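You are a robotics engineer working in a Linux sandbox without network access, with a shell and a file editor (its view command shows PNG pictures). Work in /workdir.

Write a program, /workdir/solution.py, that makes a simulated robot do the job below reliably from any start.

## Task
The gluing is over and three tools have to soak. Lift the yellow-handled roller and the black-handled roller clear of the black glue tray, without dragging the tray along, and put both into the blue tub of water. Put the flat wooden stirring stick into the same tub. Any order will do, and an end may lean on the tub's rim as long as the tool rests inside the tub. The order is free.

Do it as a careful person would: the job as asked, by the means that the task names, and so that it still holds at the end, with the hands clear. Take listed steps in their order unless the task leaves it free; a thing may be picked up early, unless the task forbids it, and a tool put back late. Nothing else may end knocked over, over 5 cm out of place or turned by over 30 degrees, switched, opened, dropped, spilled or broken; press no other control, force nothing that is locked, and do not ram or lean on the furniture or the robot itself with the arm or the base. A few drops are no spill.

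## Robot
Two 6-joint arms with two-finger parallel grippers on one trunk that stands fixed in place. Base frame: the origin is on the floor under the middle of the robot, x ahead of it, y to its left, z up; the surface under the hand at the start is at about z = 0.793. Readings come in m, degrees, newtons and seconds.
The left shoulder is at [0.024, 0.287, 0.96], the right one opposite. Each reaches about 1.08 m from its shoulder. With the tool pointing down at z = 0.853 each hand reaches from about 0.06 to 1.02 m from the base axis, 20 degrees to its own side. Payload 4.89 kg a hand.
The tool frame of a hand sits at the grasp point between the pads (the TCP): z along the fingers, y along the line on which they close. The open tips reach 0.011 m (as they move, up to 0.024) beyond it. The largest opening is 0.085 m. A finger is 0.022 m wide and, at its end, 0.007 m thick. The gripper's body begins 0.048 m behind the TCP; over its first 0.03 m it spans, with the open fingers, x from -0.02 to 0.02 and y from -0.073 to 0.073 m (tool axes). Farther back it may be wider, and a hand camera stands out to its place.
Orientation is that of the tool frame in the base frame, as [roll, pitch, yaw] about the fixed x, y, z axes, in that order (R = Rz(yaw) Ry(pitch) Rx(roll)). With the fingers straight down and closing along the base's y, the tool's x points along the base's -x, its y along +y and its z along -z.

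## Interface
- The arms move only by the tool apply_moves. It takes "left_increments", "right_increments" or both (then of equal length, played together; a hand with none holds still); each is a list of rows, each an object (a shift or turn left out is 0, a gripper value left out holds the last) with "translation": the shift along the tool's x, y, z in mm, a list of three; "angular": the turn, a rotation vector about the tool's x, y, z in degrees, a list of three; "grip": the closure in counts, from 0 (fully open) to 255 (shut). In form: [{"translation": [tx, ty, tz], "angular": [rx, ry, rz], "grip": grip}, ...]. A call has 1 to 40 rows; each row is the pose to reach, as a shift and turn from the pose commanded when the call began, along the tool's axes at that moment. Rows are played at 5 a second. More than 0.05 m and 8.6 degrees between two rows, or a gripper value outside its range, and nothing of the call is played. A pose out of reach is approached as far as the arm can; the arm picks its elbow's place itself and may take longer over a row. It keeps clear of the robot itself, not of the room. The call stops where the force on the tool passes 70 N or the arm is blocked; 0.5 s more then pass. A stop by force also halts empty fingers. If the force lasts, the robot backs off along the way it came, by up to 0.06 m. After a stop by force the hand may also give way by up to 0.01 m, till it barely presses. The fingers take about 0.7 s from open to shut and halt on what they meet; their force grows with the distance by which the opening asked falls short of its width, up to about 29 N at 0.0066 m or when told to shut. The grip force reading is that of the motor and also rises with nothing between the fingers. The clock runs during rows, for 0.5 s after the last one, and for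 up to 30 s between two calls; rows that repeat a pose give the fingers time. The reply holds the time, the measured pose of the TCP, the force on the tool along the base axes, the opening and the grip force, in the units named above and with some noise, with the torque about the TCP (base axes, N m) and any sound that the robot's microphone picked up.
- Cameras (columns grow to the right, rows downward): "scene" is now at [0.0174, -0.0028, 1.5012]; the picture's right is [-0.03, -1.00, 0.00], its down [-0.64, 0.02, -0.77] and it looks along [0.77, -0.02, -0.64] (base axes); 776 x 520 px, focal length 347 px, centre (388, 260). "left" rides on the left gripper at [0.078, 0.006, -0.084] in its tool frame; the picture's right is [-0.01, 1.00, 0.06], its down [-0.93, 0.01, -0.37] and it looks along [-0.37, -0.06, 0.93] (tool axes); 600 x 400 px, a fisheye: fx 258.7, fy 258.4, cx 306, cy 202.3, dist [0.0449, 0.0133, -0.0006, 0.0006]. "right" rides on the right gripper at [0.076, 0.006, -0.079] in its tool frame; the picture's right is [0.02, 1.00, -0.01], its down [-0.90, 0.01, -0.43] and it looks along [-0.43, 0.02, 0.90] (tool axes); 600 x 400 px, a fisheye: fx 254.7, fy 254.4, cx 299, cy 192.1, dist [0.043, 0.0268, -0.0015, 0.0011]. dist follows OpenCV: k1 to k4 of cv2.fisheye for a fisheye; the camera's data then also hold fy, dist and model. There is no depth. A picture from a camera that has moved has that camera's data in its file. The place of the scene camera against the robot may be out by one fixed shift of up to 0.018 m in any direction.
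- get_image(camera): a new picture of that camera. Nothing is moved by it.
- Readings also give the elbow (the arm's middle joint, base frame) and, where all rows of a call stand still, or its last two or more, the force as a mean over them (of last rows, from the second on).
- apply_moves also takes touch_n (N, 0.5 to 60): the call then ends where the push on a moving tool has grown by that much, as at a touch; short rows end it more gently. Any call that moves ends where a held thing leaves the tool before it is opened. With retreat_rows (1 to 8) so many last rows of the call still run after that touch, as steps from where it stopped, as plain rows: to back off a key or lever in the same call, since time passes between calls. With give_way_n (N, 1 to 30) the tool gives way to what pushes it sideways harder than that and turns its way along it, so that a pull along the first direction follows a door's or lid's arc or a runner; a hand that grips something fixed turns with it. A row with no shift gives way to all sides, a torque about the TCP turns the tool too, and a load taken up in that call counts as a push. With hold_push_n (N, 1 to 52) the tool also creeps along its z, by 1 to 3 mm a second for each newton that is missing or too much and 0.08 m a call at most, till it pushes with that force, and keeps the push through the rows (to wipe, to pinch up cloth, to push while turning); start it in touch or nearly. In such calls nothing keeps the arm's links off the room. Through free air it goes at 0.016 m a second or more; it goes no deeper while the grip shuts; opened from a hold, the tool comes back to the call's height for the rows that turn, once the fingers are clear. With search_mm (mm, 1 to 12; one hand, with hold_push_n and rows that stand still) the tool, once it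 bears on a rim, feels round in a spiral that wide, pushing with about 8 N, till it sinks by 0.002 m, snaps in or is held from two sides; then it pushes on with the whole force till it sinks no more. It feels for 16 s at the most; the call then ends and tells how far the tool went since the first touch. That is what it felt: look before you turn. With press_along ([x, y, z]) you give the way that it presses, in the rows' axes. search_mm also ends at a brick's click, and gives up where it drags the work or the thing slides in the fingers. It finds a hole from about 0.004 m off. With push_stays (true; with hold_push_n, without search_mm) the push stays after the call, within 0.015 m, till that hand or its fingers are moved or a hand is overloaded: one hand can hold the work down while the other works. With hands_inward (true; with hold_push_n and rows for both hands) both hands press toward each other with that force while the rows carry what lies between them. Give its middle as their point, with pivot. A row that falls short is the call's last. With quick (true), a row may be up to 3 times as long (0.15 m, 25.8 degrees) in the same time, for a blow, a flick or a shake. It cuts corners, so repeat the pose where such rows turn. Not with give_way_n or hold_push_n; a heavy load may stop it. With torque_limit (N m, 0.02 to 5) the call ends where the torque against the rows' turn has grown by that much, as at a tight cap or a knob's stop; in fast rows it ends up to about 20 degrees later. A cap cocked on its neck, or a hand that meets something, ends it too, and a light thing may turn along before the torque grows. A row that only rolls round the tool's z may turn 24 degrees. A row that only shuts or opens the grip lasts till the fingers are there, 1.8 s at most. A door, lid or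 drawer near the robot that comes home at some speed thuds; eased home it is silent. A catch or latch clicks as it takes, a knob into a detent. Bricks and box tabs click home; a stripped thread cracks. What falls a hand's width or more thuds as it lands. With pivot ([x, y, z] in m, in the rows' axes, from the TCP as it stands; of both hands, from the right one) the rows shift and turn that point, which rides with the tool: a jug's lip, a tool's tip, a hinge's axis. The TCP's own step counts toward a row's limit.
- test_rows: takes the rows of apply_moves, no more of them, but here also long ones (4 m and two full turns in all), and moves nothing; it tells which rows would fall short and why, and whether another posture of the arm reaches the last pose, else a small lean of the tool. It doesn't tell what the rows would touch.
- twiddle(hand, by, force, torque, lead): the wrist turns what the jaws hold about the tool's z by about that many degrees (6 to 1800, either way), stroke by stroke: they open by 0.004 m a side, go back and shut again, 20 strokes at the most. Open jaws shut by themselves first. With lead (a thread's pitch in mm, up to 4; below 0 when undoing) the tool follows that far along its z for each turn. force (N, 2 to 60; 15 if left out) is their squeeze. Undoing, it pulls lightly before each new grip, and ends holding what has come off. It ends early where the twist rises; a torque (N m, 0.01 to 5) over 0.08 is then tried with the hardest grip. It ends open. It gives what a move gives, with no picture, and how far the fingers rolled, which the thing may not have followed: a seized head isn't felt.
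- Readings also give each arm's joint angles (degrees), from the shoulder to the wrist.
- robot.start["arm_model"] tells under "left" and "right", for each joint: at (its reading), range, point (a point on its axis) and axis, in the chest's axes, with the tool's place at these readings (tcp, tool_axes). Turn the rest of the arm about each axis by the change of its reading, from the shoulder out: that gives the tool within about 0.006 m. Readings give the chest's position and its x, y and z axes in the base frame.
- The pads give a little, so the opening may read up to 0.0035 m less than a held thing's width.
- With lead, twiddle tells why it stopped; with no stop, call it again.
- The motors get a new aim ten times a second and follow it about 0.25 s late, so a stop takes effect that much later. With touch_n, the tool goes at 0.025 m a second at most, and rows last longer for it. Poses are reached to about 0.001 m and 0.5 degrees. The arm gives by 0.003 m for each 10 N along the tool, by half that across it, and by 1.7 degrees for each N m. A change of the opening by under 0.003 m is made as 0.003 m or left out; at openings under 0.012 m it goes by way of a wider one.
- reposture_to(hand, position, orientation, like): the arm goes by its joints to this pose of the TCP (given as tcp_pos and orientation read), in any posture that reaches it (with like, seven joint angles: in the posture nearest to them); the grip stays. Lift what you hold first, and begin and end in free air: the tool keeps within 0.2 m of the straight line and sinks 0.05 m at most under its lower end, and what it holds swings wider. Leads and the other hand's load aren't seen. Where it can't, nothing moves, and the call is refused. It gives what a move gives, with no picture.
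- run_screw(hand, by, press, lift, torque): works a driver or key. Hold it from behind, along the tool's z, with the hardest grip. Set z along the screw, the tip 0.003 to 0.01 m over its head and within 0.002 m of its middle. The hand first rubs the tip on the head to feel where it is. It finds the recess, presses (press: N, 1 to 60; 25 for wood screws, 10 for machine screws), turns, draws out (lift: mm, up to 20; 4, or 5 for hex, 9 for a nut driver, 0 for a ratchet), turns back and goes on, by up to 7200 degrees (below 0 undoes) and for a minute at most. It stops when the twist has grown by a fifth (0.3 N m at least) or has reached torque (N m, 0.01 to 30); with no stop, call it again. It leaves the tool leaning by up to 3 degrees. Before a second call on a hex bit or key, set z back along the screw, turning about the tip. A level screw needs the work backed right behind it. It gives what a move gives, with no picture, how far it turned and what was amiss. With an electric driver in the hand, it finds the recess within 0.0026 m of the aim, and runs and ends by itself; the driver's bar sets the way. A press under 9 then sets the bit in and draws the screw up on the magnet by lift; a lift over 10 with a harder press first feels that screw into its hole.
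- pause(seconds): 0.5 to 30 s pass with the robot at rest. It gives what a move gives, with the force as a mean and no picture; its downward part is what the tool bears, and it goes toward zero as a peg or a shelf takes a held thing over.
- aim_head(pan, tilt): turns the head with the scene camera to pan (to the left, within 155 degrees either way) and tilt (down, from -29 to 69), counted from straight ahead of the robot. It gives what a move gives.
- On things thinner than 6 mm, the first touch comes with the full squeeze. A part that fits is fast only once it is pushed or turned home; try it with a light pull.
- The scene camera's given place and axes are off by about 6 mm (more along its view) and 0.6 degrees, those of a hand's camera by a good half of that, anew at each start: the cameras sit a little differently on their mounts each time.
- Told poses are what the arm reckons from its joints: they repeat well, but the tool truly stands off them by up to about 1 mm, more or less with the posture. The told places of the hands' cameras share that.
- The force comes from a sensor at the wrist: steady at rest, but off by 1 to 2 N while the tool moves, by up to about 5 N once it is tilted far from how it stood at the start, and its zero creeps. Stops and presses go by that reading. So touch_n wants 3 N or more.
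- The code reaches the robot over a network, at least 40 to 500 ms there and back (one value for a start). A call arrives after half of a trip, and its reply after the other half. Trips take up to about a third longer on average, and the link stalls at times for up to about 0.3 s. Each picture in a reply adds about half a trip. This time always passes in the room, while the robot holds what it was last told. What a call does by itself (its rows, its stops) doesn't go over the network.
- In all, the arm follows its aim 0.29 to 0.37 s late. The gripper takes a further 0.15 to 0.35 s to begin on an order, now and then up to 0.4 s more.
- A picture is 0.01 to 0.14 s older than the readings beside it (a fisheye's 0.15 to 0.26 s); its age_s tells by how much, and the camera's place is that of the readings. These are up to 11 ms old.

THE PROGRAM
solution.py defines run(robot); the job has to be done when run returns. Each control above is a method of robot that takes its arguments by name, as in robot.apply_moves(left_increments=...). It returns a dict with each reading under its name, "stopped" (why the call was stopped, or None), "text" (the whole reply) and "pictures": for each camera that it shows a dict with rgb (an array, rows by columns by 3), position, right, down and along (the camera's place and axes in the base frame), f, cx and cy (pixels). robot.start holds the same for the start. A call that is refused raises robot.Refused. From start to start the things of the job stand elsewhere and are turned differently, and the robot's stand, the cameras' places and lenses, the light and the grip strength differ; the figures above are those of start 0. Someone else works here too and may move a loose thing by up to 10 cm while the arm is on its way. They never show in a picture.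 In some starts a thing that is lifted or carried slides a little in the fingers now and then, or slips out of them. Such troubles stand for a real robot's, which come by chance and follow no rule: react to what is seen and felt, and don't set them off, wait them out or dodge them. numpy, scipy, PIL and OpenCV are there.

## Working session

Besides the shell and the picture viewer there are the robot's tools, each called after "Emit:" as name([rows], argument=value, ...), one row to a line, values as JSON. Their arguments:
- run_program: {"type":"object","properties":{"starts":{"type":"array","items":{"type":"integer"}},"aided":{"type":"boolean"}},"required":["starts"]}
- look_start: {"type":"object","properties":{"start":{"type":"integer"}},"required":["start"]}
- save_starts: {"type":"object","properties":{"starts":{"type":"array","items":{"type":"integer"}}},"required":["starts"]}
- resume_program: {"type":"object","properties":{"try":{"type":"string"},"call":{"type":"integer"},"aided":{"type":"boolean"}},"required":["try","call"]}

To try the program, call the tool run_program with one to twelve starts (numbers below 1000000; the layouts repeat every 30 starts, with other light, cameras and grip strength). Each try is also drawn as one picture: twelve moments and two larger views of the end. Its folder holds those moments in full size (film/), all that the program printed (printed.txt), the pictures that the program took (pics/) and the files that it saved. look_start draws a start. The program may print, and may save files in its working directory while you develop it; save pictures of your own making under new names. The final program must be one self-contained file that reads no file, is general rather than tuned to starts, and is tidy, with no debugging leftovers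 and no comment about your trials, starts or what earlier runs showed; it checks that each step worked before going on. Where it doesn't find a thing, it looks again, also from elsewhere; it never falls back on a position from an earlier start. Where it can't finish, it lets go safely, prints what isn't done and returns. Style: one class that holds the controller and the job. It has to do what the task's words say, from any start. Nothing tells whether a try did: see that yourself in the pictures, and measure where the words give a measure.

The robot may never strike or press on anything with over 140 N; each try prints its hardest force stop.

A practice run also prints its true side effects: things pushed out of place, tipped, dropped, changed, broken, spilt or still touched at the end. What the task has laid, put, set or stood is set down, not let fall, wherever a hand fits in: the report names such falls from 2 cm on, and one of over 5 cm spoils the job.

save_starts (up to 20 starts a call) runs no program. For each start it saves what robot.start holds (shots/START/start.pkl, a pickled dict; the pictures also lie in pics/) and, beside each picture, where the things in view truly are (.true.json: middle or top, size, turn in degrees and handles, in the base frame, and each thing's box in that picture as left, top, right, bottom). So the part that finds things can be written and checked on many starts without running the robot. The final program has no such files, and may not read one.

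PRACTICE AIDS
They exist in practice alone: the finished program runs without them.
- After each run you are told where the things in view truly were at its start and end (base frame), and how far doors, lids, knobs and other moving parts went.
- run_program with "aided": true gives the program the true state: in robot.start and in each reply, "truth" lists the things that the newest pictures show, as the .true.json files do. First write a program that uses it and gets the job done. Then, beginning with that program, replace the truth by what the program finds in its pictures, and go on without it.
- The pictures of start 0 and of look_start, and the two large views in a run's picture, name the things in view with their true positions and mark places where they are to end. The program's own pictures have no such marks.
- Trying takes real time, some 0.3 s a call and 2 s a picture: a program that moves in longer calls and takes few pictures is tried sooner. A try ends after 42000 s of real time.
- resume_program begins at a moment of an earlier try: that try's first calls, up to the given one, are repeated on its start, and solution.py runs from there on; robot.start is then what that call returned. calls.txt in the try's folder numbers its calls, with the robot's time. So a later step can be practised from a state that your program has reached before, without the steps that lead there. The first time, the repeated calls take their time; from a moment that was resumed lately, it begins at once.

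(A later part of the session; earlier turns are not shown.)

```bash
cd /workdir; sed -n 330,710p dev/job.py
```

```text
        if likely:
            self.last_seen[name] = best_sighting(likely).pose
        return bool(likely)

    def inspect_tub(self, newcomer=None):
        """Look into the tub, from more sides if a tool seems to be missing, and note what rests in it."""
        expected = {*self.soaking, newcomer} - {None}
        found = None
        for heading in (0, 75, -75):
            spot = self.last_seen["tub"][:3] + 0.01 * ahead(heading)
            hand = nearer_hand(spot)
            lookout = at_height(pose_at(spot, heading), self.bench + 0.25)
            if self.gaps(lookout, FULL_OPENING) < 0.015:
                lookout = self.overhead(hand, lookout)
            self.travel(hand, lookout)
            view = self.look(hand)
            tub = search(view, "tub", self.last_seen["tub"][:2], (0.13, 0.13), self.bench)
            if convincing(tub, edge=0.65, colour=0.6, seen=0.4):
                self.note_tub(tub.pose)
                found = {**self.contents(view), **(found or {})}
                if expected <= found.keys():
                    break
            elif not self.find("tub"):
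                break
        if found is None:
            raise Setback("the tub is not to be seen")
        self.soaking = found

    def note_tub(self, pose):
        """Both ends of the tub look alike, so its frame keeps the heading that is nearer to the old one."""
        heading = self.last_seen["tub"][3]
        self.last_seen["tub"] = pose_at(pose[:3], heading + wrap(pose[3] - heading, 180))

    def contents(self, view):
        """The tools that this view shows resting in the tub."""
        tub = self.last_seen["tub"]
        leaning = out_of_tub_frame(tub, leaning_poses(0.0075, 4, 0.1)[0])
        found = {}
        for name in NAP_HALF:
            guesses = [guess for roll in (0, 60, 120, 180)
                       for guess in best_of([view], name, leaning + pose_at((0, 0, 0), roll=roll), 2)]
            roller = best_fit([view], name, guesses, (0.005, 0.005, 0.004, 3, 3, 14))
            if convincing(roller, colour=0.8, seen=0.6):
                found[name] = roller.pose
        rollers = [ball for name, pose in found.items() for ball in balls_at(pose, tool_balls(name))]
        water = within_rim(without(view, rollers), tub)
        guesses, _ = scan(water, "stick", tub[:2], (0.06, 0.06), tub[2] + WATER_LEVEL, 4)
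        stick = best_fit([water], "stick", guesses, (0.004, 0.004, 0.004, 2, 4, 0))
        if convincing(stick, edge=0.6, colour=0.53):
            found["stick"] = stick.pose
        poses = {name: compose(invert(tub), pose) for name, pose in found.items()}
        return {name: pose for name, pose in poses.items() if rests_inside(name, pose)}

    def refit(self, views, name, spread, rises=(0,)):
        """Make sure that a tool still lies where it was last seen, and refine its pose."""
        sighting = best_fit(views, name, [raised(self.last_seen[name], rise) for rise in rises], spread)
        if not convincing(sighting, edge=0.6 if name == "stick" else 0.52):
            raise Setback(f"{LABELS[name]} is not where it was seen")
        self.last_seen[name] = sighting.pose

    def watch_load(self, hand, view):
        """See how far the load has slid and sagged in the fingers; in doubt, the lesser sag is taken."""
        name, gripped, views = self.held.name, self.held.gripped, [seen_from(view, self.pose(hand))]
        if name == "stick":
            sags, spread = np.array([0, 8, -8]), (0.003, 0.0007, 0.003, 0.7, 2.5, 0)
        else:
            sags, spread = np.arange(0, 21, 4) * ahead(gripped[3])[0], (0.003, 0.0012, 0.0012, 1, 0, 2)
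        sightings = [fit(views, name, compose(pose_at((0, 0, 0), pitch=sag), gripped), spread) for sag in sags]
        load = sightings[np.argmax([sighting.merit for sighting in sightings] - 0.005 * abs(sags))]
        if not convincing(load, edge=0.35, colour=0.15, seen=0.1):
            raise Setback(f"{LABELS[name]} is not to be seen in the fingers")
        self.held.pose = load.pose

    def watch_tub(self, hand, view):
        """See whether the tub has been moved, as far as the arm and its load leave it in sight."""
        load = balls_at(compose(self.pose(hand), self.held.pose), tool_balls(self.held.name))
        views = [without(view, load), without(self.look("scene"), load)]
        known = self.last_seen["tub"]
        guesses = [known, *scan(views[1], "tub", known[:2], (0.14, 0.14), known[2], 2)[0]]
        sightings = [fit(views, "tub", guess, (0.004, 0.004, 0, 2, 0, 0)) for guess in guesses]
        unmoved, tub = sightings[0], best_sighting(sightings)
        if convincing(tub, edge=0.72, colour=0.65):
            if np.linalg.norm((tub.pose - known)[:2]) > 0.007 or abs(wrap(tub.pose[3] - known[3], 180)) > 3:
                self.note_tub(tub.pose)
        elif unmoved.seen > 0.3 and not convincing(unmoved, edge=0.5, colour=0.55):
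            raise Setback("the tub is not where it was seen")

    # ---- picking up

    def possible_grasps(self, name):
        """Offsets along a tool paired with headings, the hand's pose for each pair, and the gap that it leaves."""
        thing, opening = self.last_seen[name], STRADDLE[name]
        reach = 0.08 if name == "stick" else 0.04
        options = np.array(list(product(np.arange(-reach, reach + 0.001, 0.005),
                                        wrap(thing[3], 180) + np.array([0, 180, -180]))))
        grasps = np.array([grasp_pose(thing, *option) for option in options])
        grasps[:, 2] = np.maximum(grasps[:, 2], self.bench + tip_reach(opening))
        gaps = np.minimum(self.gaps(np.linspace(grasps, raised(grasps, 0.1), 4), opening).min(0),
                          self.gaps(raised(grasps, 0.13), FULL_OPENING))
        return options, grasps, gaps

    def choose_grasp(self, hand, name):
        """Where along a tool and at which heading to take it.  After a missed grip another place is preferred."""
        options, grasps, gaps = self.possible_grasps(name)
        places = (0, 0, 0.05, -0.05) if name == "stick" else (-0.025, -0.025, 0.03, -0.04)
        place = places[self.missed_grips[name] % len(places)]
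        cost = abs(options[:, 0] - place) + 0.0003 * abs(options[:, 1]) + 15 * lack(gaps, 0.005)
        if name == "stick":
            cost += 1.5 * lack(self.room(grasps), 0.07)
        for heading in dict.fromkeys(options[np.argsort(cost), 1]):
            best = np.argmin(np.where(options[:, 1] == heading, cost, np.inf))
            grasp = grasps[best]
            if gaps[best] > -0.012 and self.reaches(hand, self.overhead(hand, grasp), raised(grasp, 0.14), grasp):
                return options[best]
        raise Setback(f"{LABELS[name]} is out of reach")

    def approach(self, hand, name):
        """Bring the fingers just over a tool, measuring it on the way.  Returns the pose for the grip."""
        choice = self.choose_grasp(hand, name)
        above = raised(grasp_pose(self.last_seen[name], *choice), 0.14)
        sides = np.array([above + pose_at(side * 0.07 * ahead(above[3] + 90) + (0, 0, 0.04)) for side in (1, -1)])
        self.travel(hand, sides[np.argmax(self.gaps(sides, FULL_OPENING))])
        views = [self.look(hand)]
        self.move(hand, above)
        views.append(self.look(hand))
        self.refit(views, name, (0.006, 0.006, 0.008, 2, 4, 0 if name == "stick" else 4),
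                   rises=np.linspace(-0.04, 0.04, 5))
        if self.lies_flat(name):
            self.last_seen[name] = self.stick_on_bench()
        self.grip(hand, STRADDLE[name])
        self.close_in(hand, name, raised(grasp_pose(self.last_seen[name], *choice), 0.045))
        self.refit([self.look(hand)], name, (0.003, 0.003, 0, 1.5, 0, 0))
        return grasp_pose(self.last_seen[name], *choice)

    def close_in(self, hand, name, pose):
        if self.move(hand, pose, touch=8):
            raise self.miss(name, f"something is in the way over {LABELS[name]}")

    def miss(self, name, reason):
        """The setback of a grip that has failed."""
        self.missed_grips[name] += 1
        return Setback(reason)

    def lies_flat(self, name):
        return name == "stick" and self.last_seen[name][2] < self.bench + 0.011

    def stick_on_bench(self):
        x, y, _, heading, *_ = self.last_seen["stick"]
        return pose_at((x, y, self.bench + STICK_HALF[2]), heading)

    def take(self, hand, name):
        """Feel down beside a tool and shut the fingers on it."""
        grasp = self.approach(hand, name)
        flat, thing = self.lies_flat(name), self.last_seen[name]
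        reach = tip_reach(self.opening(hand))
        grasp[2] = max(grasp[2], self.bench + reach + (-0.008 if flat else 0.003))
        self.close_in(hand, name, at_height(grasp, thing[2] + reach + (0.013 if flat else 0.016)))
        tare = self.weight_on(hand)
        touched = self.move(hand, grasp, step=0.002, touch=4)
        tips = self.pose(hand)[2] - reach
        if tips > thing[2] + (0.010 if flat else -0.005):
            raise self.miss(name, f"the fingers did not get down beside {LABELS[name]}")
        if flat:
            thing = at_height(thing, tips + STICK_HALF[2])
        elif touched:       # the tips must not rub on the tray as they shut
            self.move(hand, raised(self.pose(hand), 0.003))
        self.grip(hand, 0)
        here = self.pose(hand)
        gripped = compose(invert(here), thing)
        self.held = SimpleNamespace(name=name, gripped=gripped, pose=gripped, taken_at=here, tare=tare)
        try:
            self.check_grip(hand)
        except Setback as setback:
            raise self.miss(name, setback) from None
        if flat:
            self.bench = tips

    def take_roller(self, hand, name):
        """Grip the handle and ease the roller up, weighing it to be sure that the tray stays behind."""
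        self.take(hand, name)
        self.move(hand, raised(self.held.taken_at, 0.025), step=0.004)
        if self.weight_on(hand) - self.held.tare > 2.2:
            raise self.miss(name, f"something comes up with {LABELS[name]}")

    def take_stick(self, hand):
        """Pinch the stick, bring it to where there is room, and get a firm hold on its middle."""
        *_, gaps = self.possible_grasps("stick")
        if gaps.max() < 0 and self.lies_flat("stick"):
            self.draw_stick_out(hand)
        for _ in range(3):
            self.take(hand, "stick")
            if not self.lies_flat("stick"):
                return
            self.shift_to_free_bench(hand)
            if abs(self.held.pose[0]) < 0.012:
                self.seat_stick(hand)
                return
            self.put_back(hand)
        raise Setback("the middle of the stirring stick is out of the fingers' reach")

    def draw_stick_out(self, hand):
        """Press on a hemmed-in stick with shut fingers that lean away from the obstacle, and slide it that way."""
        stick = self.last_seen["stick"] = self.stick_on_bench()
        ways = []
        for turn, lean in product((90, -90), (1, -1)):
            edge = pose_at(stick[:3], wrap(stick[3] + turn), lean * 22)
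            press = pose_at(placed(edge, (-lean * FINGER_HALF_WIDTH, 0, tip_reach(0))), *edge[3:])
            end = press + pose_at(lean * 0.07 * ahead(edge[3]))
            ways.append([self.overhead(hand, end), raised(end, 0.1), press, end])
        ways = [way for way in ways if self.reaches(hand, *way)]
        gaps = [self.gaps(along_path(way, 0.02), 0) for way in ways]
        if not any(gap.min() > -0.02 for gap in gaps):
            raise Setback("the stirring stick is hemmed in")
        _, lookout, press, end = ways[np.argmin([lack(gap, 0.02).mean() for gap in gaps])]
        self.travel(hand, lookout)
        self.refit([self.look(hand)], "stick", (0.006, 0.006, 0, 2, 0, 0))
        spot = press + pose_at((self.last_seen["stick"] - stick)[:3])
        self.grip(hand, 0)
        self.close_in(hand, "stick", raised(spot, 0.015))
        self.move(hand, raised(spot, -0.006), step=0.002, touch=4)
        bearing = raised(self.pose(hand), -0.0015)
        self.move(hand, bearing, bearing + end - press, step=0.005, touch=25)
        self.last_seen["stick"] += end - press
        self.release(hand)

    def shift_to_free_bench(self, hand):
        """Skim the stick over the bench to the nearest place with room for tilting the hand."""
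        here = self.pose(hand)
        steps = np.linspace(-0.18, 0.18, 13)
        changes = np.array([pose_at((x, y, 0), turn) for x, y, turn in product(steps, steps, range(-90, 91, 15))
                            if turn == 0 or abs(here[3] + turn) < 115])
        ways = np.linspace(here, here + changes, 8)
        tilted = np.array([ways[-1] + pose_at((0, 0, 0), pitch=sign * (ROCKING_ANGLE + 3)) for sign in (1, -1)])
        room = self.room(placed_at_each(ways, placed(self.held.pose, tool_balls("stick")[::3, :3]))).min(-1)
        cost = (np.linalg.norm(changes[:, :2], axis=1) + 0.0006 * abs(changes[:, 3])
                + 20 * lack(self.gaps(tilted, self.opening(hand)).min(0), 0.025)
                + 60 * lack(self.gaps(ways, self.opening(hand)), 0.008).mean(0)
                + 10 * lack(room[-1], 0.035) + 10 * lack(room, 0.02).mean(0))
        change = changes[np.argmin(cost)]
        if change.any():
            self.move(hand, raised(here, SKIMMING_HEIGHT), raised(here + change, SKIMMING_HEIGHT), step=0.015)
            self.held.taken_at = here + change

    def seat_stick(self, hand):
        """Rock the hand so that the bench levers the stick, end after end, up from the tips onto the pads."""
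        reach = tip_reach(self.opening(hand))
        tips = placed(self.pose(hand), (0, 0, -reach))
        heading = self.pose(hand)[3]
        swings = [0, *[ROCKING_ANGLE, -ROCKING_ANGLE] * 7, 9]
        pitches = along_path(np.array(swings)[:, None], 5.6)[:, 0]
        poses = []
        for pitch in pitches:
            height = self.bench + SKIMMING_HEIGHT + FINGER_HALF_WIDTH * abs(np.sin(np.radians(pitch)))
            pivot = pose_at((*tips[:2], height), heading, pitch)
            poses.append(pose_at(placed(pivot, (0, 0, reach)), heading, pitch))
        self.play(hand, poses)
        self.move(hand, pose_at((*tips[:2], self.bench + reach + 0.012), heading))
        self.held.pose = self.held.gripped = at_height(self.held.gripped, -reach / 2)

    # ---- laying down

    def carrying_height(self):
        """How high the stick or a nap has to be to pass over the tub and all that leans in it."""
        tops = [(balls_at(self.soaking[name], tool_balls(name))[:, 2:].sum(1)).max() for name in self.soaking]
        return self.last_seen["tub"][2] + max([0, *tops]) + (0.032 if self.held.name == "stick" else 0.048)

    def plan_delivery(self, hand):
        """Waypoints to a hover over the best place in the tub, followed by the pose for letting go."""
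        name, tub = self.held.name, self.last_seen["tub"]
        rests, cost = resting_poses(name, self.held.pose[5], self.soaking)
        goals = compose(out_of_tub_frame(tub, rests), invert(self.held.pose))
        lifts = np.linspace(0.014, self.carrying_height() - tub[2] - WATER_LEVEL, 10)
        gaps = np.min([self.gaps(raised(goals, lift), self.opening(hand)) for lift in lifts], 0)
        hovers = raised(goals, lifts[-1])
        change = hovers - self.pose(hand)
        cost += 10 * lack(gaps, 0.008) + 0.05 * np.linalg.norm(change[:, :2], axis=1) + 1e-4 * abs(wrap(change[:, 3]))
        order = [index for index in np.argsort(cost) if gaps[index] > -0.012]
        headings = rests[:, 3].round() % 360
        for heading in dict.fromkeys(headings[order]):
            best = next(index for index in order if headings[index] == heading)
            path = self.carrying_path(hand, hovers[best], goals[best])
            if path:
                return path
        raise Setback(f"there is no clear way into the tub for {LABELS[name]}")

    def deliver(self, hand):
        """Carry the load over the tub, look again, lower it in by feel and let go."""
        for _ in range(6):
            view = self.look(hand)
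            self.watch_load(hand, view)
            self.watch_tub(hand, view)
            *way, hover, goal = self.plan_delivery(hand)
            change = hover - self.pose(hand)
            if np.linalg.norm(change[:2]) > 0.03 or abs(change[3]) > 12:
                self.move(hand, *way, hover)
                continue
            self.move(hand, hover)
            if not self.move(hand, raised(goal, 0.014), touch=6):
                depth = 0 if self.held.name == "stick" else 0.008
                self.move(hand, raised(goal, -depth), step=0.002, touch=3)
            if self.pose(hand)[2] < goal[2] + 0.024:
                self.release(hand)
                return
            self.move(hand, hover)
        raise Setback(f"{LABELS[self.held.name]} does not go down into the tub")

    def put_back(self, hand):
        """Set the load down where it was taken."""
        spot, here = self.held.taken_at, self.pose(hand)
        if here[2] > spot[2] + 0.03:
            above = at_height(spot, max(self.carrying_height(), spot[2] + 0.03))
            self.move(hand, *(self.carrying_path(hand, above, raised(spot, 0.03)) or [here]))
        self.move(hand, at_height(self.pose(hand), spot[2]), step=0.003, touch=4)
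        self.release(hand)

    def release(self, hand):
        """Open just enough, draw the fingers straight up into the free air and open them wide."""
        if self.held:
            self.grip(hand, STRADDLE[self.held.name] + 0.005)
            self.held = None
        here = self.pose(hand)
        if here[2] < self.bench + 0.2:
            self.move(hand, raised(here, 0.04), step=0.01)
        self.move(hand, self.overhead(hand, here))
        self.grip(hand, FULL_OPENING)

    def recover(self, hand):
        """Leave the hand empty and clear after a setback."""
        for _ in range(2):
            try:
                self.put_back(hand) if self.held else self.release(hand)
                return
            except Setback as setback:
                print(f"While letting go: {setback}.")
        self.release(hand)

    # ---- the whole

    def soak(self, name):
        """Try a few times to get one tool into the tub."""
        for _ in range(ATTEMPTS):
            if name in self.soaking:
                return
            if not self.find(name):
                print(f"Could not find {LABELS[name]}.")
                return
            hand, delivered = nearer_hand(self.last_seen[name]), None
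            try:
                self.take_stick(hand) if name == "stick" else self.take_roller(hand, name)
                self.deliver(hand)
                delivered = name
            except Setback as setback:
                print(f"Setback: {setback}.")
                self.recover(hand)
            self.inspect_tub(delivered)

    def run(self):
        try:
            self.survey()
            for name in TOOLS * 2:
                self.soak(name)
        except (Setback, self.robot.Refused) as reason:
            print(f"Giving up: {reason}.")
        for hand in sorted(SIDE, key=self.opening):
            try:
                if self.held:
                    self.recover(hand)
                self.park(hand)
            except (Setback, self.robot.Refused) as reason:
                print(f"The {hand} hand could not withdraw: {reason}.")
        missing = [LABELS[name] for name in TOOLS if name not in self.soaking]
        print(f"Not done, not seen in the tub: {', '.join(missing)}." if missing else "All three tools are in the tub.")


def run(robot):
    SoakingJob(robot).run()
```

```bash
cd /workdir; cat dev/debug.py dev/dry.py; sed -E 's/ +/ /g' runs/027_start71/log.txt | grep -v picture | cut -c1-150 | head -70
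```

```text
# ================= development only
import pickle, time, traceback
np.set_printoptions(precision=1, suppress=True, linewidth=200)
_T0 = time.time(); _T = {}; _N = [0]; _J = []
def _log(*a):
    with open('log.txt', 'a') as f: print(*a, file=f)
def _mm(p): return np.array(p) * [1e3, 1e3, 1e3, 1, 1, 1]
def _true(name):
    o = _T.get({'tub': 'rinsing tub', 'stick': 'stirring stick', 'box': 'plain gift box'}.get(name, name + ' glue roller'))
    if o is None: return None
    if name == 'tub': return pose_at(np.array(o['centre']) + [0, 0, .04], o['yaw'])
    if name == 'stick': return pose_at(o['centre'], o['yaw'], o['tilt'])
    if name == 'box': return pose_at(o['centre'], o['yaw'] + 90)
    p = pose_at(o['centre'], wrap(o['yaw'] + 90), o['tilt'])
    return pose_at(placed(p, [-.0667, .0108, 0]), *p[3:])
class _Robot:
    def __init__(s, r): s.r = r; s.start = r.start; s.Refused = r.Refused; s.note(r.start)
    def note(s, rep):
        for o in rep.get('truth') or []: _T[o['name']] = o
    def __getattr__(s, n):
        def call(**kw):
            rep = getattr(s.r, n)(**kw); s.note(rep); _N[0] += 1; j = _J[0]
            h = 'left' if 'left_increments' in kw else 'right'
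            if n == 'apply_moves':
                j.readings = rep; x = ''
                if j.held and _true(j.held.name) is not None: x = 'true-in-hand %s' % _mm(compose(invert(j.pose(h)), _true(j.held.name)))[[0, 2, 4]]
                st = rep['stopped']; st = 'TOUCH' if st and 'as much as' in st else st or ''
                st += ' '.join(k + ':' + str(v) for k, v in rep.items() if 'out of reach' in k)
                _log(_N[0], 't%.0f' % rep['time_s'], h[0], len(kw[h + '_increments']), _mm(j.pose(h)), 'F', rep[h + '_contact_force'], 'w%.1f' % (rep[h + '_grip_width'] * 1e3), st, x, *[v for k, v in rep.items() if 'sound' in k or 'heard' in k])
            if n == 'pause': _log(_N[0], 'pause', {k: v[2] for k, v in rep.items() if 'mean force' in k})
            if n == 'test_rows' and h + ' hand would fall short' in rep: _log(_N[0], 'test', rep['text'][:110])
            if n == 'get_image':
                c = kw['camera']
                pickle.dump(dict(pic=rep['pictures'][c], truth=dict(_T), cam=c, hand=j.pose(c) if c in SIDE else None, opening=j.opening(c) if c in SIDE else None, shift=j.camera_shift[c], tint=j.bench_tint.get(c), last_seen=dict(j.last_seen), bench=j.bench), open('v_%03d_%s.pkl' % (_N[0], c), 'wb'))
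                _log(_N[0], 'picture', c, 'wall %.0f' % (time.time() - _T0))
            return rep
        return call
_judge, _convincing = judge, convincing
def judge(views, name, pose):
    s = _judge(views, name, pose); s.name = name; return s
def convincing(s, *a, **k):
    ok = _convincing(s, *a, **k); who = traceback.extract_stack()[-2].name; t = _true(s.name) if s.name != 'fingers' else None; e = ''
    if t is not None and s.pose[2] > .5:
        d = s.pose - t; d[3] = wrap(d[3], 360 if s.name in NAP_HALF else 180); e = 'err %s' % _mm(d)[:5]
    _log('   SEE', who, s.name, 'ok' if ok else 'NO', _mm(s.pose), 'e%.2f c%.2f s%.2f' % (s.edge, s.colour, s.seen), e)
    return ok
_print = print
def print(*a, **k):
    _print(*a, **k)
    if 'file' not in k: _log('PRINT', *a)
def run(robot):
    job = SoakingJob(_Robot(robot)); _J.append(job); t = time.process_time()
    if '_scenario' in globals(): _scenario(job)
    try: job.run()
    except Exception: _log(traceback.format_exc()); raise
    _log('END cpu %.0f' % (time.process_time() - t), {k: _mm(v).round().tolist() for k, v in job.soaking.items()}, 'bench', job.bench)
def _scenario(job):
    plan = job.plan_delivery
    def dry(hand):
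        path = plan(hand)
        if job.held.name == 'stick': path[-1][2] = max(path[-1][2], job.last_seen['tub'][2] - 0.008)
        return path
    job.plan_delivery = dry
2 t4 l 6 [ 460. 239.6 1123.5 -0.1 21.7 -0. ] F [-0.3, 1.3, 0.9] w85.3 
4 t6 l 5 [ 459.8 340.6 1122.3 -0.1 22.2 -0. ] F [-0.9, 0.4, -0.4] w85.3 
 SEE calibrate fingers ok [ 1.7 -4.9 -8.1 0. 0. 0. ] e0.87 c0.97 s1.00 
6 t10 l 13 [ 479.2 620. 1123.2 -0.1 0.3 -0.1] F [0.7, 0.8, 1.1] w85.3 
7 t12 r 5 [ 460.2 -240. 1123.6 -0.1 22. 0.1] F [1.1, -0.8, 1.3] w85.3 
9 t15 r 5 [ 459.8 -340.3 1122.1 0.2 21.9 -0.1] F [1.3, -0.3, 1.3] w85.3 
 SEE calibrate fingers ok [5.4 0.1 1. 0. 0. 0. ] e0.89 c1.00 s1.00 
11 t19 r 13 [ 479.3 -620.5 1123.4 -0.2 0.1 -0.1] F [0.0, 0.4, -0.2] w85.3 
13 t27 l 18 [ 590.1 166.5 1042.9 0.4 -0.1 -0.1] F [0.4, 0.5, 1.2] w85.3 
 SEE inspect_tub tub ok [573.6 155.3 881.6 55.4 0. 0. ] e0.98 c0.97 s0.70 err [-2.4 0.3 -1.4 -0.6 0. ]
 SEE contents black NO [752.8 200. 919.6 193.9 15.1 151.8] e0.36 c0.75 s1.00 err [ -14.8 -110.6 61.3 -173.1 13.1]
 SEE contents yellow NO [741. 207.5 913.9 181.8 24.3 11.2] e0.47 c0.53 s1.00 err [-37.6 -10.1 55.6 174.8 22.3]
 SEE contents stick NO [627. 117.2 839.6 55. 0.5 0. ] e0.73 c0.37 s1.00 err [ 28. 263.2 34.6 23. 0.5]
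 SEE survey tub ok [577.9 165.6 874. 55.5 0. 0. ] e0.87 c0.80 s0.85 err [ 1.9 10.6 -9. -0.5 0. ]
 SEE survey box ok [ 855.4 -290.5 937.6 -2.2 0. 0. ] e0.92 c0.94 s0.86 
16 t44 l 16 [ 480.7 620.3 1132.9 -0.2 0. 0. ] F [0.7, 0.9, 0.3] w85.3 
17 t49 r 16 [ 635. -144.5 1133.3 -0.2 0.2 0.3] F [-0.1, -0.2, -0.5] w85.3 
 SEE find stick ok [ 600.5 -147.3 801.6 31.9 0.2 0. ] e0.97 c1.00 s1.00 err [ 1.5 -1.3 -3.4 -0.1 0.2]
 SEE find stick ok [ 600.5 -147.3 801.6 31.9 0.2 0. ] e0.97 c1.00 s1.00 err [ 1.5 -1.3 -3.4 -0.1 0.2]
20 t54 r 14 [564. -89. 984.9 32.1 0. -0.1] F [0.4, 0.5, -0.6] w85.3 
22 t56 r 4 [ 600.1 -147.4 945.2 32.1 0.4 -0.2] F [-0.4, 0.2, -0.4] w85.3 
 SEE refit stick ok [ 599.9 -146. 805.2 31.7 0.9 0. ] e0.97 c1.00 s1.00 err [ 0.9 0. 0.2 -0.3 0.9]
24 t59 r 2 [ 600. -147.3 945.3 32.1 0.4 -0.2] F [0.1, 0.2, -0.4] w30.0 
25 t64 r 5 [ 600.2 -145.2 852.9 31.6 0.1 0.2] F [0.2, 0.3, -0.2] w30.0 
 SEE refit stick ok [ 599.3 -145.6 803.6 31.8 0. 0. ] e0.98 c1.00 s1.00 err [ 0.3 0.4 -1.4 -0.2 0. ]
27 t67 r 3 [ 599.5 -146.4 840.4 32.1 -0.3 -0.1] F [0.4, 0.4, -0.1] w30.0 
28 pause {'left_mean force': 1.19, 'right_mean force': 0.04}
29 t71 r 14 [ 599.6 -145.2 826.7 31.6 0.1 0.2] F [0.5, 0.3, 0.4] w30.0 TOUCH 
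30 t73 r 2 [ 599.8 -145.2 827.1 31.6 0. 0.2] F [-1.3, -0.1, 4.1] w18.0 
31 t78 r 18 [460.6 -7.4 830.9 -34.6 -0.1 -0.1] F [0.4, 0.5, -0.3] w18.0 true-in-hand [ -0.8 -21.9 0.1]
32 t80 r 4 [460.8 -7.5 827.3 -34.6 0. -0.1] F [0.0, 0.0, -0.1] w18.0 true-in-hand [ -0.9 -22.3 0. ]
33 t81 r 2 [460.8 -7.5 827.3 -34.6 -0.1 -0.1] F [0.0, 0.2, -0.3] w35.5 true-in-hand [-223.7 -780. 3. ] thud
34 t84 r 7 [461. -7.2 866.9 -34.6 -0.1 -0.1] F [0.1, 0.1, -0.8] w35.5 
35 t86 r 8 [ 460.7 -7.1 1133.3 -34.6 -0.1 -0.1] F [0.0, 0.1, -0.8] w35.5 
36 t88 r 2 [ 460.8 -7.1 1133.1 -34.6 -0.1 -0.1] F [-0.2, -0.2, -0.8] w84.8 
37 t94 r 23 [462.5 -6.1 882.6 55.6 -22. -0. ] F [-0.6, -0.3, -1.6] w84.8 
38 t96 r 2 [462.5 -6.1 882.7 55.6 -22. -0. ] F [-0.2, -0.4, -1.8] w0.0 
39 t101 r 21 [461.9 -6.3 829.2 55.6 -22. -0. ] F [-0.5, -0.1, -0.5] w0.0 TOUCH 
40 t105 r 16 [493.8 39.8 829.2 55.6 -21.9 -0. ] F [-2.6, -3.6, 4.6] w0.0 
41 t108 r 11 [462. -5. 875.9 55.6 -22. 0. ] F [-0.3, -0.6, -2.1] w0.0 
42 t111 r 7 [461.8 -5.4 915.7 55.6 -22. 0. ] F [-0.4, -0.8, -2.3] w0.0 
43 t113 r 7 [ 461.8 -5.5 1134. 55.6 -0.2 -0.1] F [-0.3, -0.2, -1.0] w0.0 
44 t116 r 2 [ 461.9 -5.5 1133.8 55.6 -0.2 -0.1] F [-0.1, 0.2, -0.8] w84.8 
PRINT Setback: HEMMED [32.3 46.8 0. 0. 0. 0. ].
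45 t117 r 3 [ 462.2 -5.4 1132.9 55.6 0.1 0.3] F [0.3, -0.2, -0.8] w84.8 
46 t118 r 2 [ 462.2 -5.4 1132.9 55.6 0.1 0.3] F [-0.2, -0.2, -0.4] w84.8 
47 t123 r 18 [ 480.2 -620. 1133.9 0.1 -0.4 -0.2] F [0.1, 0.3, -0.5] w84.8 
48 t128 l 18 [ 583.5 155.7 1053.2 -0.2 0. 0. ] F [1.0, 0.5, 1.9] w85.3 
 SEE inspect_tub tub ok [573.5 154.9 881.7 55.5 0. 0. ] e0.98 c0.96 s0.70 err [-2.5 -0.1 -1.3 -0.5 0. ]
 SEE contents black NO [748. 188.8 924.1 183.5 26.2 -21.1] e0.33 c0.75 s1.00 err [ -19.5 -121.8 65.8 176.5 24.2]
 SEE contents yellow NO [744.2 210.2 913.3 187.9 22.8 -8. ] e0.45 c0.54 s1.00 err [ -34.3 -7.4 55. -179.1 20.8]
 SEE contents stick NO [625.6 115.8 841.3 57.1 -3.4 0. ] e0.71 c0.37 s1.00 err [387.6 54.8 795.3 40.1 -27.4]
50 t136 l 16 [ 478.2 619.2 1132.9 0.3 -0.2 -0. ] F [0.1, 0.4, 1.3] w85.3 
51 t140 r 18 [ 500.4 -6.9 1134.1 0.1 0.2 0.2] F [0.2, 0.2, -0.6] w84.8 
 SEE find stick NO [ 490.9 -162.7 800.8 77.6 -1. 0. ] e0.37 c0.33 s1.00 err [ 252.9 -223.7 754.8 60.6 -25. ]
53 t144 r 8 [ 549.6 -160.7 1133.3 0. 0.2 -0.2] F [0.1, 0.2, -0.4] w84.8 
 SEE find stick NO [ 447.6 -136.5 885.7 -89.1 6.3 0. ] e0.46 c0.35 s1.00 err [ 209.6 -197.5 839.7 73.9 -17.7]
55 t149 r 15 [ 479.1 -619.8 1132.2 0. -0.3 0.3] F [0.4, 0.1, -0.3] w84.8 
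56 t154 l 15 [ 549.3 160. 1133.6 -0.1 0.3 0.1] F [0.3, 0.3, 0.7] w85.3 
 SEE find stick NO [662.8 391.6 808.7 3.4 5.4 0. ] e0.69 c0.36 s1.00 err [424.8 330.6 762.7 -13.6 -18.6]
58 t159 l 15 [ 479.5 620.4 1131.3 -0.2 -0.2 0. ] F [0.2, -0.2, 2.0] w85.3 
59 t163 r 17 [ 801.9 -161.5 1130.4 0.1 0.2 -0.2] F [-0.1, 0.0, -1.1] w84.8 
 SEE find stick NO [1036.2 -54. 870.1 -86. 4. 0. ] e0.83 c0.33 s0.65 err [ 798.2 -115. 824.1 77. -20. ]
61 t169 r 17 [ 477.1 -618. 1133.4 -0.4 0.1 -0. ] F [-0.3, 0.3, -0.8] w84.8 
62 t174 l 17 [ 802.8 161.4 1134.7 0.2 0.3 -0.3] F [0.5, 0.3, 0.9] w85.3 
 SEE find stick NO [701.1 238.1 884.1 -75.1 -0.6 0. ] e0.26 c0.44 s1.00 err [463.1 177.1 838.1 87.9 -24.6]
64 t179 l 17 [ 478.5 619.8 1132.2 0.1 -0.3 0.2] F [0.2, -0.3, 1.2] w85.3 
65 t182 r 8 [ 550.2 -479.9 1132.9 0. -0.1 -0. ] F [-0.1, 0.1, -0.1] w84.8 
 SEE find stick NO [ 568.6 -605.8 810.1 60.6 7.6 0. ] e0.28 c0.36 s1.00 err [ 330.6 -666.8 764.1 43.6 -16.4]
67 t186 r 8 [ 480. -620.4 1133.5 0. -0.1 -0. ] F [0.5, 0.5, -0.5] w84.8 
```

```bash
cd /workdir; for s in 67 61; do echo == $s; sed -E 's/ +/ /g' runs/027_start$s/log.txt | grep -v picture | grep -v "SEE contents" | cut -c1-150 | sed -n '/HEMMED/,$p' | head -42; done
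```

```text
== 67
PRINT Setback: HEMMED [71.1 -5.4 -0. 0. 0. 0. ].
44 t101 r 3 [ 634.2 -296.6 1136.4 -4.1 -0.2 0. ] F [-0.2, -0.1, 0.2] w85.3 
45 t102 r 2 [ 634.2 -296.6 1136.4 -4.1 -0.2 0. ] F [-0.1, -0.1, 0.0] w85.3 
46 t106 r 15 [ 532.2 11.4 1058.4 -0.1 0.3 0.2] F [0.0, 0.1, -0.1] w85.3 
 SEE inspect_tub tub ok [522.7 10.6 884.4 -89.3 0. 0. ] e0.97 c0.97 s0.70 err [-1.3 -0.4 -2.6 -0.3 0. ]
48 t113 r 13 [ 673.9 -296.9 1137.2 0.4 0.1 -0. ] F [-0.2, 0.5, -0.2] w85.3 
 SEE find stick NO [ 700.5 -306.5 808.4 -91.7 7.1 0. ] e0.95 c0.44 s1.00 err [-2.5 -4.5 -0.6 2.3 7.1]
50 t117 r 9 [ 550.2 -159. 1136.2 -0.1 0.1 0. ] F [-0.2, -0.2, -0.2] w85.3 
 SEE find stick ok [ 700. -304.2 807.3 86.7 -1.3 0. ] e0.93 c0.69 s1.00 err [-3. -2.2 -1.7 0.7 -1.3]
 SEE find stick NO [ 700. -304.2 807.3 86.7 -1.3 0. ] e0.93 c0.69 s1.00 err [-3. -2.2 -1.7 0.7 -1.3]
52 t120 r 10 [ 800. -160.5 1137.5 -0.1 -0.3 -0. ] F [0.1, 0.3, -0.1] w85.3 
 SEE find stick NO [ 696.9 -375. 807.6 -92.1 2.5 0. ] e0.38 c0.49 s1.00 err [ -6.1 -73. -1.4 1.9 2.5]
54 t125 r 14 [ 550.1 -479.8 1136.7 -0.1 0.2 0. ] F [0.1, -0.1, -0.4] w85.3 
 SEE find stick ok [ 700.3 -304.8 808. 85.4 1. 0. ] e0.91 c0.88 s1.00 err [-2.7 -2.8 -1. -0.6 1. ]
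 SEE find stick ok [ 700.3 -304.8 808. 85.4 1. 0. ] e0.91 c0.88 s1.00 err [-2.7 -2.8 -1. -0.6 1. ]
56 test right hand would fall short: row 5, 6, 7 (row 5: joint 6 at its end (1 is at the shoulder); short by 0.122 m a
57 test right hand would fall short: row 4, 5, 6, 7 (row 4: joint 6 at its end (1 is at the shoulder); short by 0.171 
60 t130 r 15 [ 631.6 -298.9 936. -4.5 -22. -0.1] F [0.3, 0.4, 0.6] w85.3 
 SEE refit stick ok [ 699.8 -303.2 808.6 85.8 0. 0. ] e0.96 c0.99 s1.00 err [-3.2 -1.2 -0.4 -0.2 0. ]
62 t132 r 2 [ 631.6 -298.9 936. -4.5 -22. -0.1] F [0.1, 0.4, 0.4] w0.0 
63 t138 r 5 [ 700.9 -303.4 850. -4.5 -22. -0.1] F [-0.7, 0.6, -0.6] w0.0 
64 t140 r 13 [ 701.2 -303.2 836.8 -4.5 -22. -0.1] F [-0.1, 1.0, 0.2] w0.0 TOUCH 
65 t145 r 19 [ 631.7 -297.8 836.4 -4.5 -22.1 -0.1] F [0.8, 0.6, 4.6] w0.0 
66 t147 r 7 [ 630.9 -298. 875.1 -4.5 -22. -0.1] F [-0.3, 0.4, -0.7] w0.0 
67 t149 r 8 [ 631.1 -298.6 1136.8 -4.4 -0.2 0.1] F [-0.6, -0.1, 0.1] w0.0 
68 t151 r 2 [ 631.2 -298.6 1136.8 -4.4 -0.2 0.1] F [-0.6, -0.1, 0.0] w85.3 
70 t156 r 21 [ 560. -292.3 992.4 85.6 -0.2 0. ] F [-0.2, -0.3, 0.1] w85.3 
72 t158 r 4 [ 630.2 -298. 952.1 86.2 -0.2 0. ] F [0.0, 0.5, 0.1] w85.3 
 SEE refit stick ok [ 633.4 -298.3 805.2 85.7 0.1 0. ] e0.98 c1.00 s1.00 err [ 0.4 -1.3 -3.8 -0.3 0.1]
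74 t160 r 2 [ 630.1 -297.9 952.1 86.2 -0.2 -0.1] F [-0.3, 0.3, 0.1] w30.4 
75 t165 r 5 [ 632.9 -298.1 857.6 85.7 0.3 -0. ] F [-0.7, -0.6, -0.1] w30.4 
 SEE refit stick ok [ 632.6 -298.4 808.6 85.8 0. 0. ] e0.94 c1.00 s1.00 err [-0.4 -1.4 -0.4 -0.2 0. ]
77 t167 r 3 [ 632.9 -298.9 845.4 85.7 -0.2 0. ] F [-0.5, 0.2, -0.3] w30.4 
78 pause {'left_mean force': -0.04, 'right_mean force': -0.05}
79 t171 r 14 [ 632.7 -298.9 830. 85.7 -0.1 0. ] F [0.1, 0.4, 0.2] w30.4 TOUCH 
80 t173 r 2 [ 632.7 -298.8 830.7 85.7 -0.1 0. ] F [0.6, -0.2, 2.0] w18.0 
81 t175 r 7 [ 602.4 -298.7 837. 85.7 -0.1 0.3] F [0.2, 0.1, -0.2] w18.0 true-in-hand [ 1.6 -22. -0.1]
82 t183 r 33 [ 602.1 -307.8 845.5 85.5 -24. -0.2] F [-3.1, 4.7, 8.7] w18.0 true-in-hand [ 1.4 -18.7 -11. ]
83 t190 r 33 [ 602.8 -301.9 840.9 85.8 -7.7 -0.1] F [-1.6, 5.1, 11.9] w18.0 true-in-hand [ 1.7 -16.3 2.3]
84 t197 r 32 [ 601.8 -293.4 835.1 86. 12.6 0.3] F [-0.2, -0.6, 0.2] w17.6 true-in-hand [ 1.1 -12.2 17.6]
85 t204 r 32 [ 602.2 -295. 840.8 85.9 8.1 -0.2] F [-0.7, -0.2, 3.9] w17.6 true-in-hand [ 1.5 -10.7 21.1]
86 t206 r 4 [ 602.4 -299.1 840.6 85.3 0.9 -0.1] F [0.0, 0.2, -0.6] w17.6 true-in-hand [ 1.2 -10.6 6.9]
== 61
PRINT Setback: HEMMED [52.4 -0.6 -0. 0. 0. 0. ].
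45 t115 r 3 [ 654. -283.2 1132.4 -0.9 0.1 0. ] F [-0.3, 0.3, -0.4] w85.1 
46 t116 r 2 [ 654. -283.2 1132.5 -0.9 0.1 0. ] F [-0.3, 0.4, -0.4] w85.1 
47 t120 r 13 [ 480.3 -620.6 1131.8 0.2 0.2 0.2] F [0.0, 1.3, 0.0] w85.1 
48 t125 l 18 [ 565.4 142.5 1052. -0.1 0. -0. ] F [0.1, -0.4, 0.5] w85.1 
 SEE inspect_tub tub ok [556.3 142. 880.6 85.4 0. 0. ] e0.98 c0.97 s0.70 err [-0.7 0. -2.4 -0.6 0. ]
50 t133 l 16 [ 479.7 620. 1132.1 -0.1 0. -0. ] F [0.1, -0.9, 0.4] w85.1 
51 t137 r 13 [ 694.7 -282. 1130.9 0.1 -0.1 -0.1] F [-0.1, -0.1, -0.1] w85.1 
 SEE find stick ok [ 704.5 -285.1 798.6 89.5 -0.8 0. ] e0.93 c0.95 s1.00 err [-0.5 -2.1 -6.4 0.5 -0.8]
 SEE find stick ok [ 704.5 -285.1 798.6 89.5 -0.8 0. ] e0.93 c0.95 s1.00 err [-0.5 -2.1 -6.4 0.5 -0.8]
53 test right hand would fall short: row 3, 4, 5, 6, 7, 8 (row 3: joint 6 at its end (1 is at the shoulder); short by 
54 test right hand would fall short: row 3, 4, 5, 6, 7, 8 (row 3: joint 6 at its end (1 is at the shoulder); short by 
57 t143 r 12 [ 634.7 -285.2 931.1 -0.7 -22. -0.2] F [-0.2, -0.2, 0.6] w85.1 
 SEE refit stick ok [ 702.6 -283.3 803.9 89.3 0. 0. ] e0.92 c0.99 s1.00 err [-2.4 -0.3 -1.1 0.3 0. ]
59 t146 r 2 [ 634.7 -285.2 931.2 -0.7 -22. -0.2] F [0.0, -0.1, 0.9] w0.0 
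60 t152 r 5 [ 704.3 -283.2 845.3 -0.7 -22. -0.2] F [0.3, 0.3, 0.9] w0.0 
61 t154 r 13 [ 704.1 -283. 832.3 -0.5 -21.9 0.2] F [-0.1, -0.2, 1.5] w0.0 TOUCH 
62 t159 r 18 [ 634.6 -283. 832. -0.5 -22.1 0.2] F [1.7, 0.3, 4.9] w0.0 
63 t161 r 7 [ 634.1 -283. 870.2 -0.5 -22. 0.3] F [0.4, 0.3, 0.1] w0.0 
64 t164 r 8 [ 634.5 -283. 1132.3 -0.5 -0.2 0.1] F [-0.3, 0.6, -0.4] w0.0 
65 t166 r 2 [ 634.6 -283. 1132.2 -0.5 -0.2 0.1] F [-0.2, 0.4, -0.5] w85.1 
67 t172 r 21 [ 562.1 -281.7 988. 89.4 0.1 0.2] F [0.2, 0.1, 0.5] w85.1 
69 t174 r 4 [ 632.7 -282.8 947.6 89.4 0.1 0.2] F [-0.6, 0.6, -0.1] w85.1 
 SEE refit stick ok [ 635.7 -283.6 802.9 89.1 1.3 0. ] e0.95 c1.00 s1.00 err [ 0.7 -0.6 -2.1 0.1 1.3]
71 t177 r 2 [ 632.5 -282.8 947.8 89.4 0.1 0.2] F [-0.6, 0.6, -0.2] w30.1 
72 t182 r 5 [ 636.4 -283.7 852.9 88.9 0.1 -0.3] F [-0.3, 0.2, 0.0] w30.1 
 SEE refit stick ok [ 635.1 -286.6 803.9 89.2 0. 0. ] e0.94 c1.00 s1.00 err [ 0.1 -3.6 -1.1 0.2 0. ]
74 t185 r 3 [ 634.6 -286.3 840.2 89.4 -0.4 0.2] F [-0.2, 0.5, 0.4] w30.1 
75 pause {'left_mean force': -0.22, 'right_mean force': 0.36}
76 t190 r 14 [ 634.8 -286.8 825.3 89.4 0.1 0.2] F [-0.5, 0.3, 0.8] w30.1 TOUCH 
77 t192 r 2 [ 634.9 -286.6 826.3 89.4 0.1 0.1] F [0.2, 0.2, 2.1] w17.8 
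78 t199 r 33 [ 635.6 -297.1 836.5 89.4 -24.7 -0.3] F [-1.2, 3.4, 1.3] w17.8 true-in-hand [ 4. -17.8 35.7]
79 t207 r 33 [ 634.9 -290.1 834.7 89.3 -8.3 0.1] F [-1.0, 3.3, 3.5] w17.5 true-in-hand [ 3.4 -12.3 19.3]
80 t214 r 32 [ 633.8 -280.5 834.4 89.4 13.7 -0. ] F [0.7, 0.0, -0.2] w17.5 true-in-hand [ 3.2 -6.8 -7.7]
81 t222 r 32 [ 634.7 -282.9 834.9 89.4 8.9 -0.2] F [-0.2, -0.2, -0.2] w17.5 true-in-hand [ 3.6 -4.4 5.1]
82 t223 r 4 [ 635.2 -287. 837.5 89.4 0.1 0.3] F [-0.5, 0.3, -0.7] w17.5 true-in-hand [ 4. -4.5 4.9]
 SEE watch_load stick ok [ 2.8 -0.6 -8.8 0.3 5.1 -0.1] e0.85 c0.97 s0.66 
 SEE watch_tub tub ok [556.1 142.2 880.6 86.4 0. 0. ] e0.92 c0.83 s0.43 err [-0.9 0.2 -2.4 0.4 0. ]
86 t233 r 32 [557.7 138.9 923.3 120.2 -5.2 -0.1] F [-0.2, -0.2, -0.4] w17.5 true-in-hand [ 4. -4.7 5.2]
 SEE watch_load stick ok [ 2.7 -0.4 -9. 0.1 6.1 -0.1] e0.96 c1.00 s0.65 
 SEE watch_tub tub ok [558.2 141.1 880.6 85.5 0. 0. ] e0.87 c0.89 s0.59 err [ 1.2 -0.9 -2.4 -0.5 0. ]
90 t237 r 3 [557.8 137.9 923.3 120.1 -6.1 0.3] F [-0.3, 0.6, -0.6] w17.5 true-in-hand [ 4.6 -3.8 7.1]
```

```bash
cd /workdir; for s in 74 76; do echo == $s; sed -E 's/ +/ /g' runs/027_start$s/log.txt | grep -v picture | grep -v "SEE contents" | cut -c1-130 | sed -n '/HEMMED/,$p' | head -26; done; ls runs/027_start71 | head -30
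```

```text
== 74
PRINT Setback: HEMMED [51.8 12.5 0. 0. 0. 0. ].
44 t102 r 3 [ 706.8 -295.2 1128.9 13.6 0. -0.1] F [-0.6, 0.3, 0.0] w85.3 
45 t103 r 2 [ 706.8 -295.2 1128.9 13.6 0. -0.1] F [-0.7, 0.2, -0.3] w85.3 
46 t107 r 15 [ 561.5 9.4 1051.2 0. 0. 0.1] F [-0.2, 0.4, 0.7] w85.3 
 SEE inspect_tub tub ok [551.6 9.6 878.1 71.6 0. 0. ] e0.97 c0.97 s0.70 err [-1.4 -0.4 -1.9 -0.4 0. ]
48 t114 r 13 [ 746.9 -295.3 1128.5 0. 0. 0.2] F [-0.7, 0.4, 0.4] w85.3 
 SEE find stick ok [ 732.9 -290.2 799.7 -76.3 1.5 0. ] e0.92 c0.95 s1.00 err [-2.1 -0.2 -2.3 0.7 1.5]
 SEE find stick ok [ 732.9 -290.2 799.7 -76.3 1.5 0. ] e0.92 c0.95 s1.00 err [-2.1 -0.2 -2.3 0.7 1.5]
54 t118 r 12 [ 665.8 -306.9 927.9 13.7 -21.9 -0.1] F [-2.0, 0.8, 0.5] w85.3 
 SEE refit stick ok [ 732.4 -289.9 801.4 -76.6 0. 0. ] e0.93 c1.00 s1.00 err [-2.6 0.1 -0.6 0.4 0. ]
56 t121 r 2 [ 665.8 -306.8 928. 13.7 -21.9 -0.1] F [-1.9, 0.8, 0.2] w0.0 
57 t126 r 5 [ 734.2 -288.7 843.2 13.7 -21.9 -0.1] F [-1.9, 0.8, 0.3] w0.0 
58 t129 r 13 [ 733.8 -290. 829.7 13.7 -22.1 -0.2] F [-2.2, 1.6, 1.2] w0.0 TOUCH 
59 t134 r 19 [ 666. -306.6 827.7 13.7 -22.1 -0.2] F [-1.7, 0.9, 0.1] w0.0 
60 t136 r 7 [ 665.9 -306.5 867.5 13.7 -22.1 -0.2] F [-2.0, 0.7, -0.8] w0.0 
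61 t138 r 8 [ 665.1 -308.1 1129.5 13.9 -0.4 0.5] F [-0.4, 0.1, -0.2] w0.0 
62 t140 r 2 [ 665.2 -308.1 1129.5 13.9 -0.4 0.5] F [-0.5, 0.4, -0.1] w85.3 
64 t146 r 21 [ 595.4 -323.1 986.1 -76.5 -0.5 -0.3] F [-0.5, -0.1, 0.2] w85.3 
66 t147 r 4 [ 665.3 -306.6 945.3 -76.6 0.4 0.1] F [-0.4, 0.3, 0.2] w85.3 
 SEE refit stick ok [ 699.1 -297.8 801.1 -76.2 1.6 0. ] e0.92 c1.00 s1.00 err [ 0.1 1.2 -0.9 -0.2 1.6]
68 t150 r 2 [ 665.1 -306.6 945.4 -76.6 0.4 0.1] F [-0.6, 0.3, 0.2] w30.0 
69 t155 r 5 [ 699. -297.6 850.2 -76.1 -0.1 -0.1] F [-0.2, 0.2, 0.1] w30.0 
 SEE refit stick ok [ 698.8 -296.1 801.4 -76.6 0. 0. ] e0.94 c0.99 s1.00 err [-0.2 2.9 -0.6 -0.6 0. ]
71 t157 r 3 [ 698.2 -296.5 837.9 -76.6 -0.1 -0.1] F [-0.3, 0.2, 0.2] w30.0 
72 pause {'left_mean force': 0.1, 'right_mean force': 0.31}
73 t161 r 14 [ 699.5 -295.8 823. -76.6 0. -0.1] F [-0.6, 0.0, 1.3] w30.0 TOUCH 
== 76
PRINT Setback: HEMMED [ 2.5 56.1 0. 0. 0. 0. ].
44 t102 r 3 [ 632. -249.2 1132.8 87.4 -0.1 -0.2] F [-0.1, 0.3, -0.2] w85.2 
45 t103 r 2 [ 632. -249.2 1132.8 87.4 -0.1 -0.2] F [-0.1, 0.3, -0.3] w85.2 
46 t108 r 18 [ 649.3 -74.2 1052.8 0.1 0.3 -0.4] F [0.0, 0.3, -0.4] w85.2 
 SEE inspect_tub tub ok [639.9 -74.5 882.1 -2.6 0. 0. ] e0.98 c0.94 s0.70 err [-2.1 -0.5 -0.9 0.4 0. ]
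48 t114 r 9 [ 671.8 -253.1 1132.9 0.1 -0.1 0.1] F [0.0, 0.0, -0.1] w85.2 
 SEE find stick ok [ 632. -225.3 803.2 -2.4 1.1 0. ] e0.95 c1.00 s1.00 err [-3. -0.3 -1.8 0.6 1.1]
 SEE find stick ok [ 632. -225.3 803.2 -2.4 1.1 0. ] e0.95 c1.00 s1.00 err [-3. -0.3 -1.8 0.6 1.1]
51 t118 r 11 [ 628.7 -294.7 987.4 -2.6 1. 0.3] F [0.0, 0.0, -0.1] w85.2 
53 t120 r 4 [ 631.7 -224.7 946.5 -2.6 1.4 -0.2] F [-0.2, -0.1, -0.6] w85.2 
 SEE refit stick ok [ 633.4 -225.3 803.8 -2.3 1.1 0. ] e0.97 c1.00 s1.00 err [-1.6 -0.3 -1.2 0.7 1.1]
55 t123 r 2 [ 631.6 -224.9 946.6 -2.6 1.4 -0.2] F [0.0, -0.2, -0.4] w30.4 
56 t128 r 5 [ 633.2 -225.5 854.9 -2.1 0.1 -0.2] F [0.1, 0.1, -0.4] w30.4 
 SEE refit stick ok [ 631.7 -225.1 805.4 -2.4 0. 0. ] e0.97 c1.00 s1.00 err [-3.3 -0.1 0.4 0.6 0. ]
58 t130 r 3 [ 632.1 -225.3 842. -2.4 -0.1 0.2] F [-0.1, 0.0, -0.4] w30.4 
59 pause {'left_mean force': -0.08, 'right_mean force': -0.36}
60 t134 r 14 [ 632.2 -225.5 827.1 -2.4 -0.1 0.1] F [-0.4, -0.1, 0.4] w30.4 TOUCH 
61 t136 r 2 [ 632.2 -225.3 827.8 -2.4 -0.1 0.1] F [-0.5, 0.2, 1.6] w18.0 
62 t139 r 9 [ 572.1 -254.6 834.7 -32.3 -0.2 -0. ] F [0.1, -0.1, -0.4] w18.0 true-in-hand [ 2.3 -21.7 -0.2]
63 t147 r 33 [ 564.3 -249.6 842. -32.5 -24.2 0.4] F [2.8, -1.7, 8.8] w18.0 true-in-hand [ 2.8 -18.8 -12.2]
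64 t154 r 33 [ 569. -253. 837.4 -32.4 -7.7 -0.2] F [0.4, -1.0, 12.2] w18.0 true-in-hand [ 2.3 -15.9 2.3]
65 t161 r 32 [ 576.4 -257.4 832.7 -32.3 12.5 0.1] F [0.4, -0.4, -0.5] w17.6 true-in-hand [ 2. -11.5 17.5]
66 t168 r 32 [ 575.6 -257.1 837.4 -32.5 8.6 -0.3] F [-0.3, 0.9, 1.8] w17.6 true-in-hand [ 1.8 -10.2 21.6]
67 t170 r 4 [ 571.9 -254.3 838.8 -32.1 0.4 -0. ] F [-0.3, 0.0, -0.4] w17.6 true-in-hand [ 2.8 -10.8 5.4]
 SEE watch_load stick ok [ 1.5 -0.4 -13.6 0.2 4.2 -0.1] e0.98 c0.99 s0.76 
 SEE watch_tub tub ok [638.7 -74.6 882.1 -2.7 0. 0. ] e0.93 c0.85 s0.52 err [-3.3 -0.6 -0.9 0.3 0. ]
calls.txt
film
film.png
log.txt
pics
printed.txt
solution.py
v_003_left.pkl
v_005_left.pkl
v_008_right.pkl
v_010_right.pkl
v_012_scene.pkl
v_014_left.pkl
v_015_scene.pkl
v_018_right.pkl
v_021_right.pkl
v_023_right.pkl
v_026_right.pkl
v_049_left.pkl
v_052_right.pkl
v_054_right.pkl
v_057_left.pkl
v_060_right.pkl
v_063_left.pkl
v_066_right.pkl
v_069_left.pkl
v_072_right.pkl
v_075_left.pkl
v_078_right.pkl
v_080_right.pkl
```

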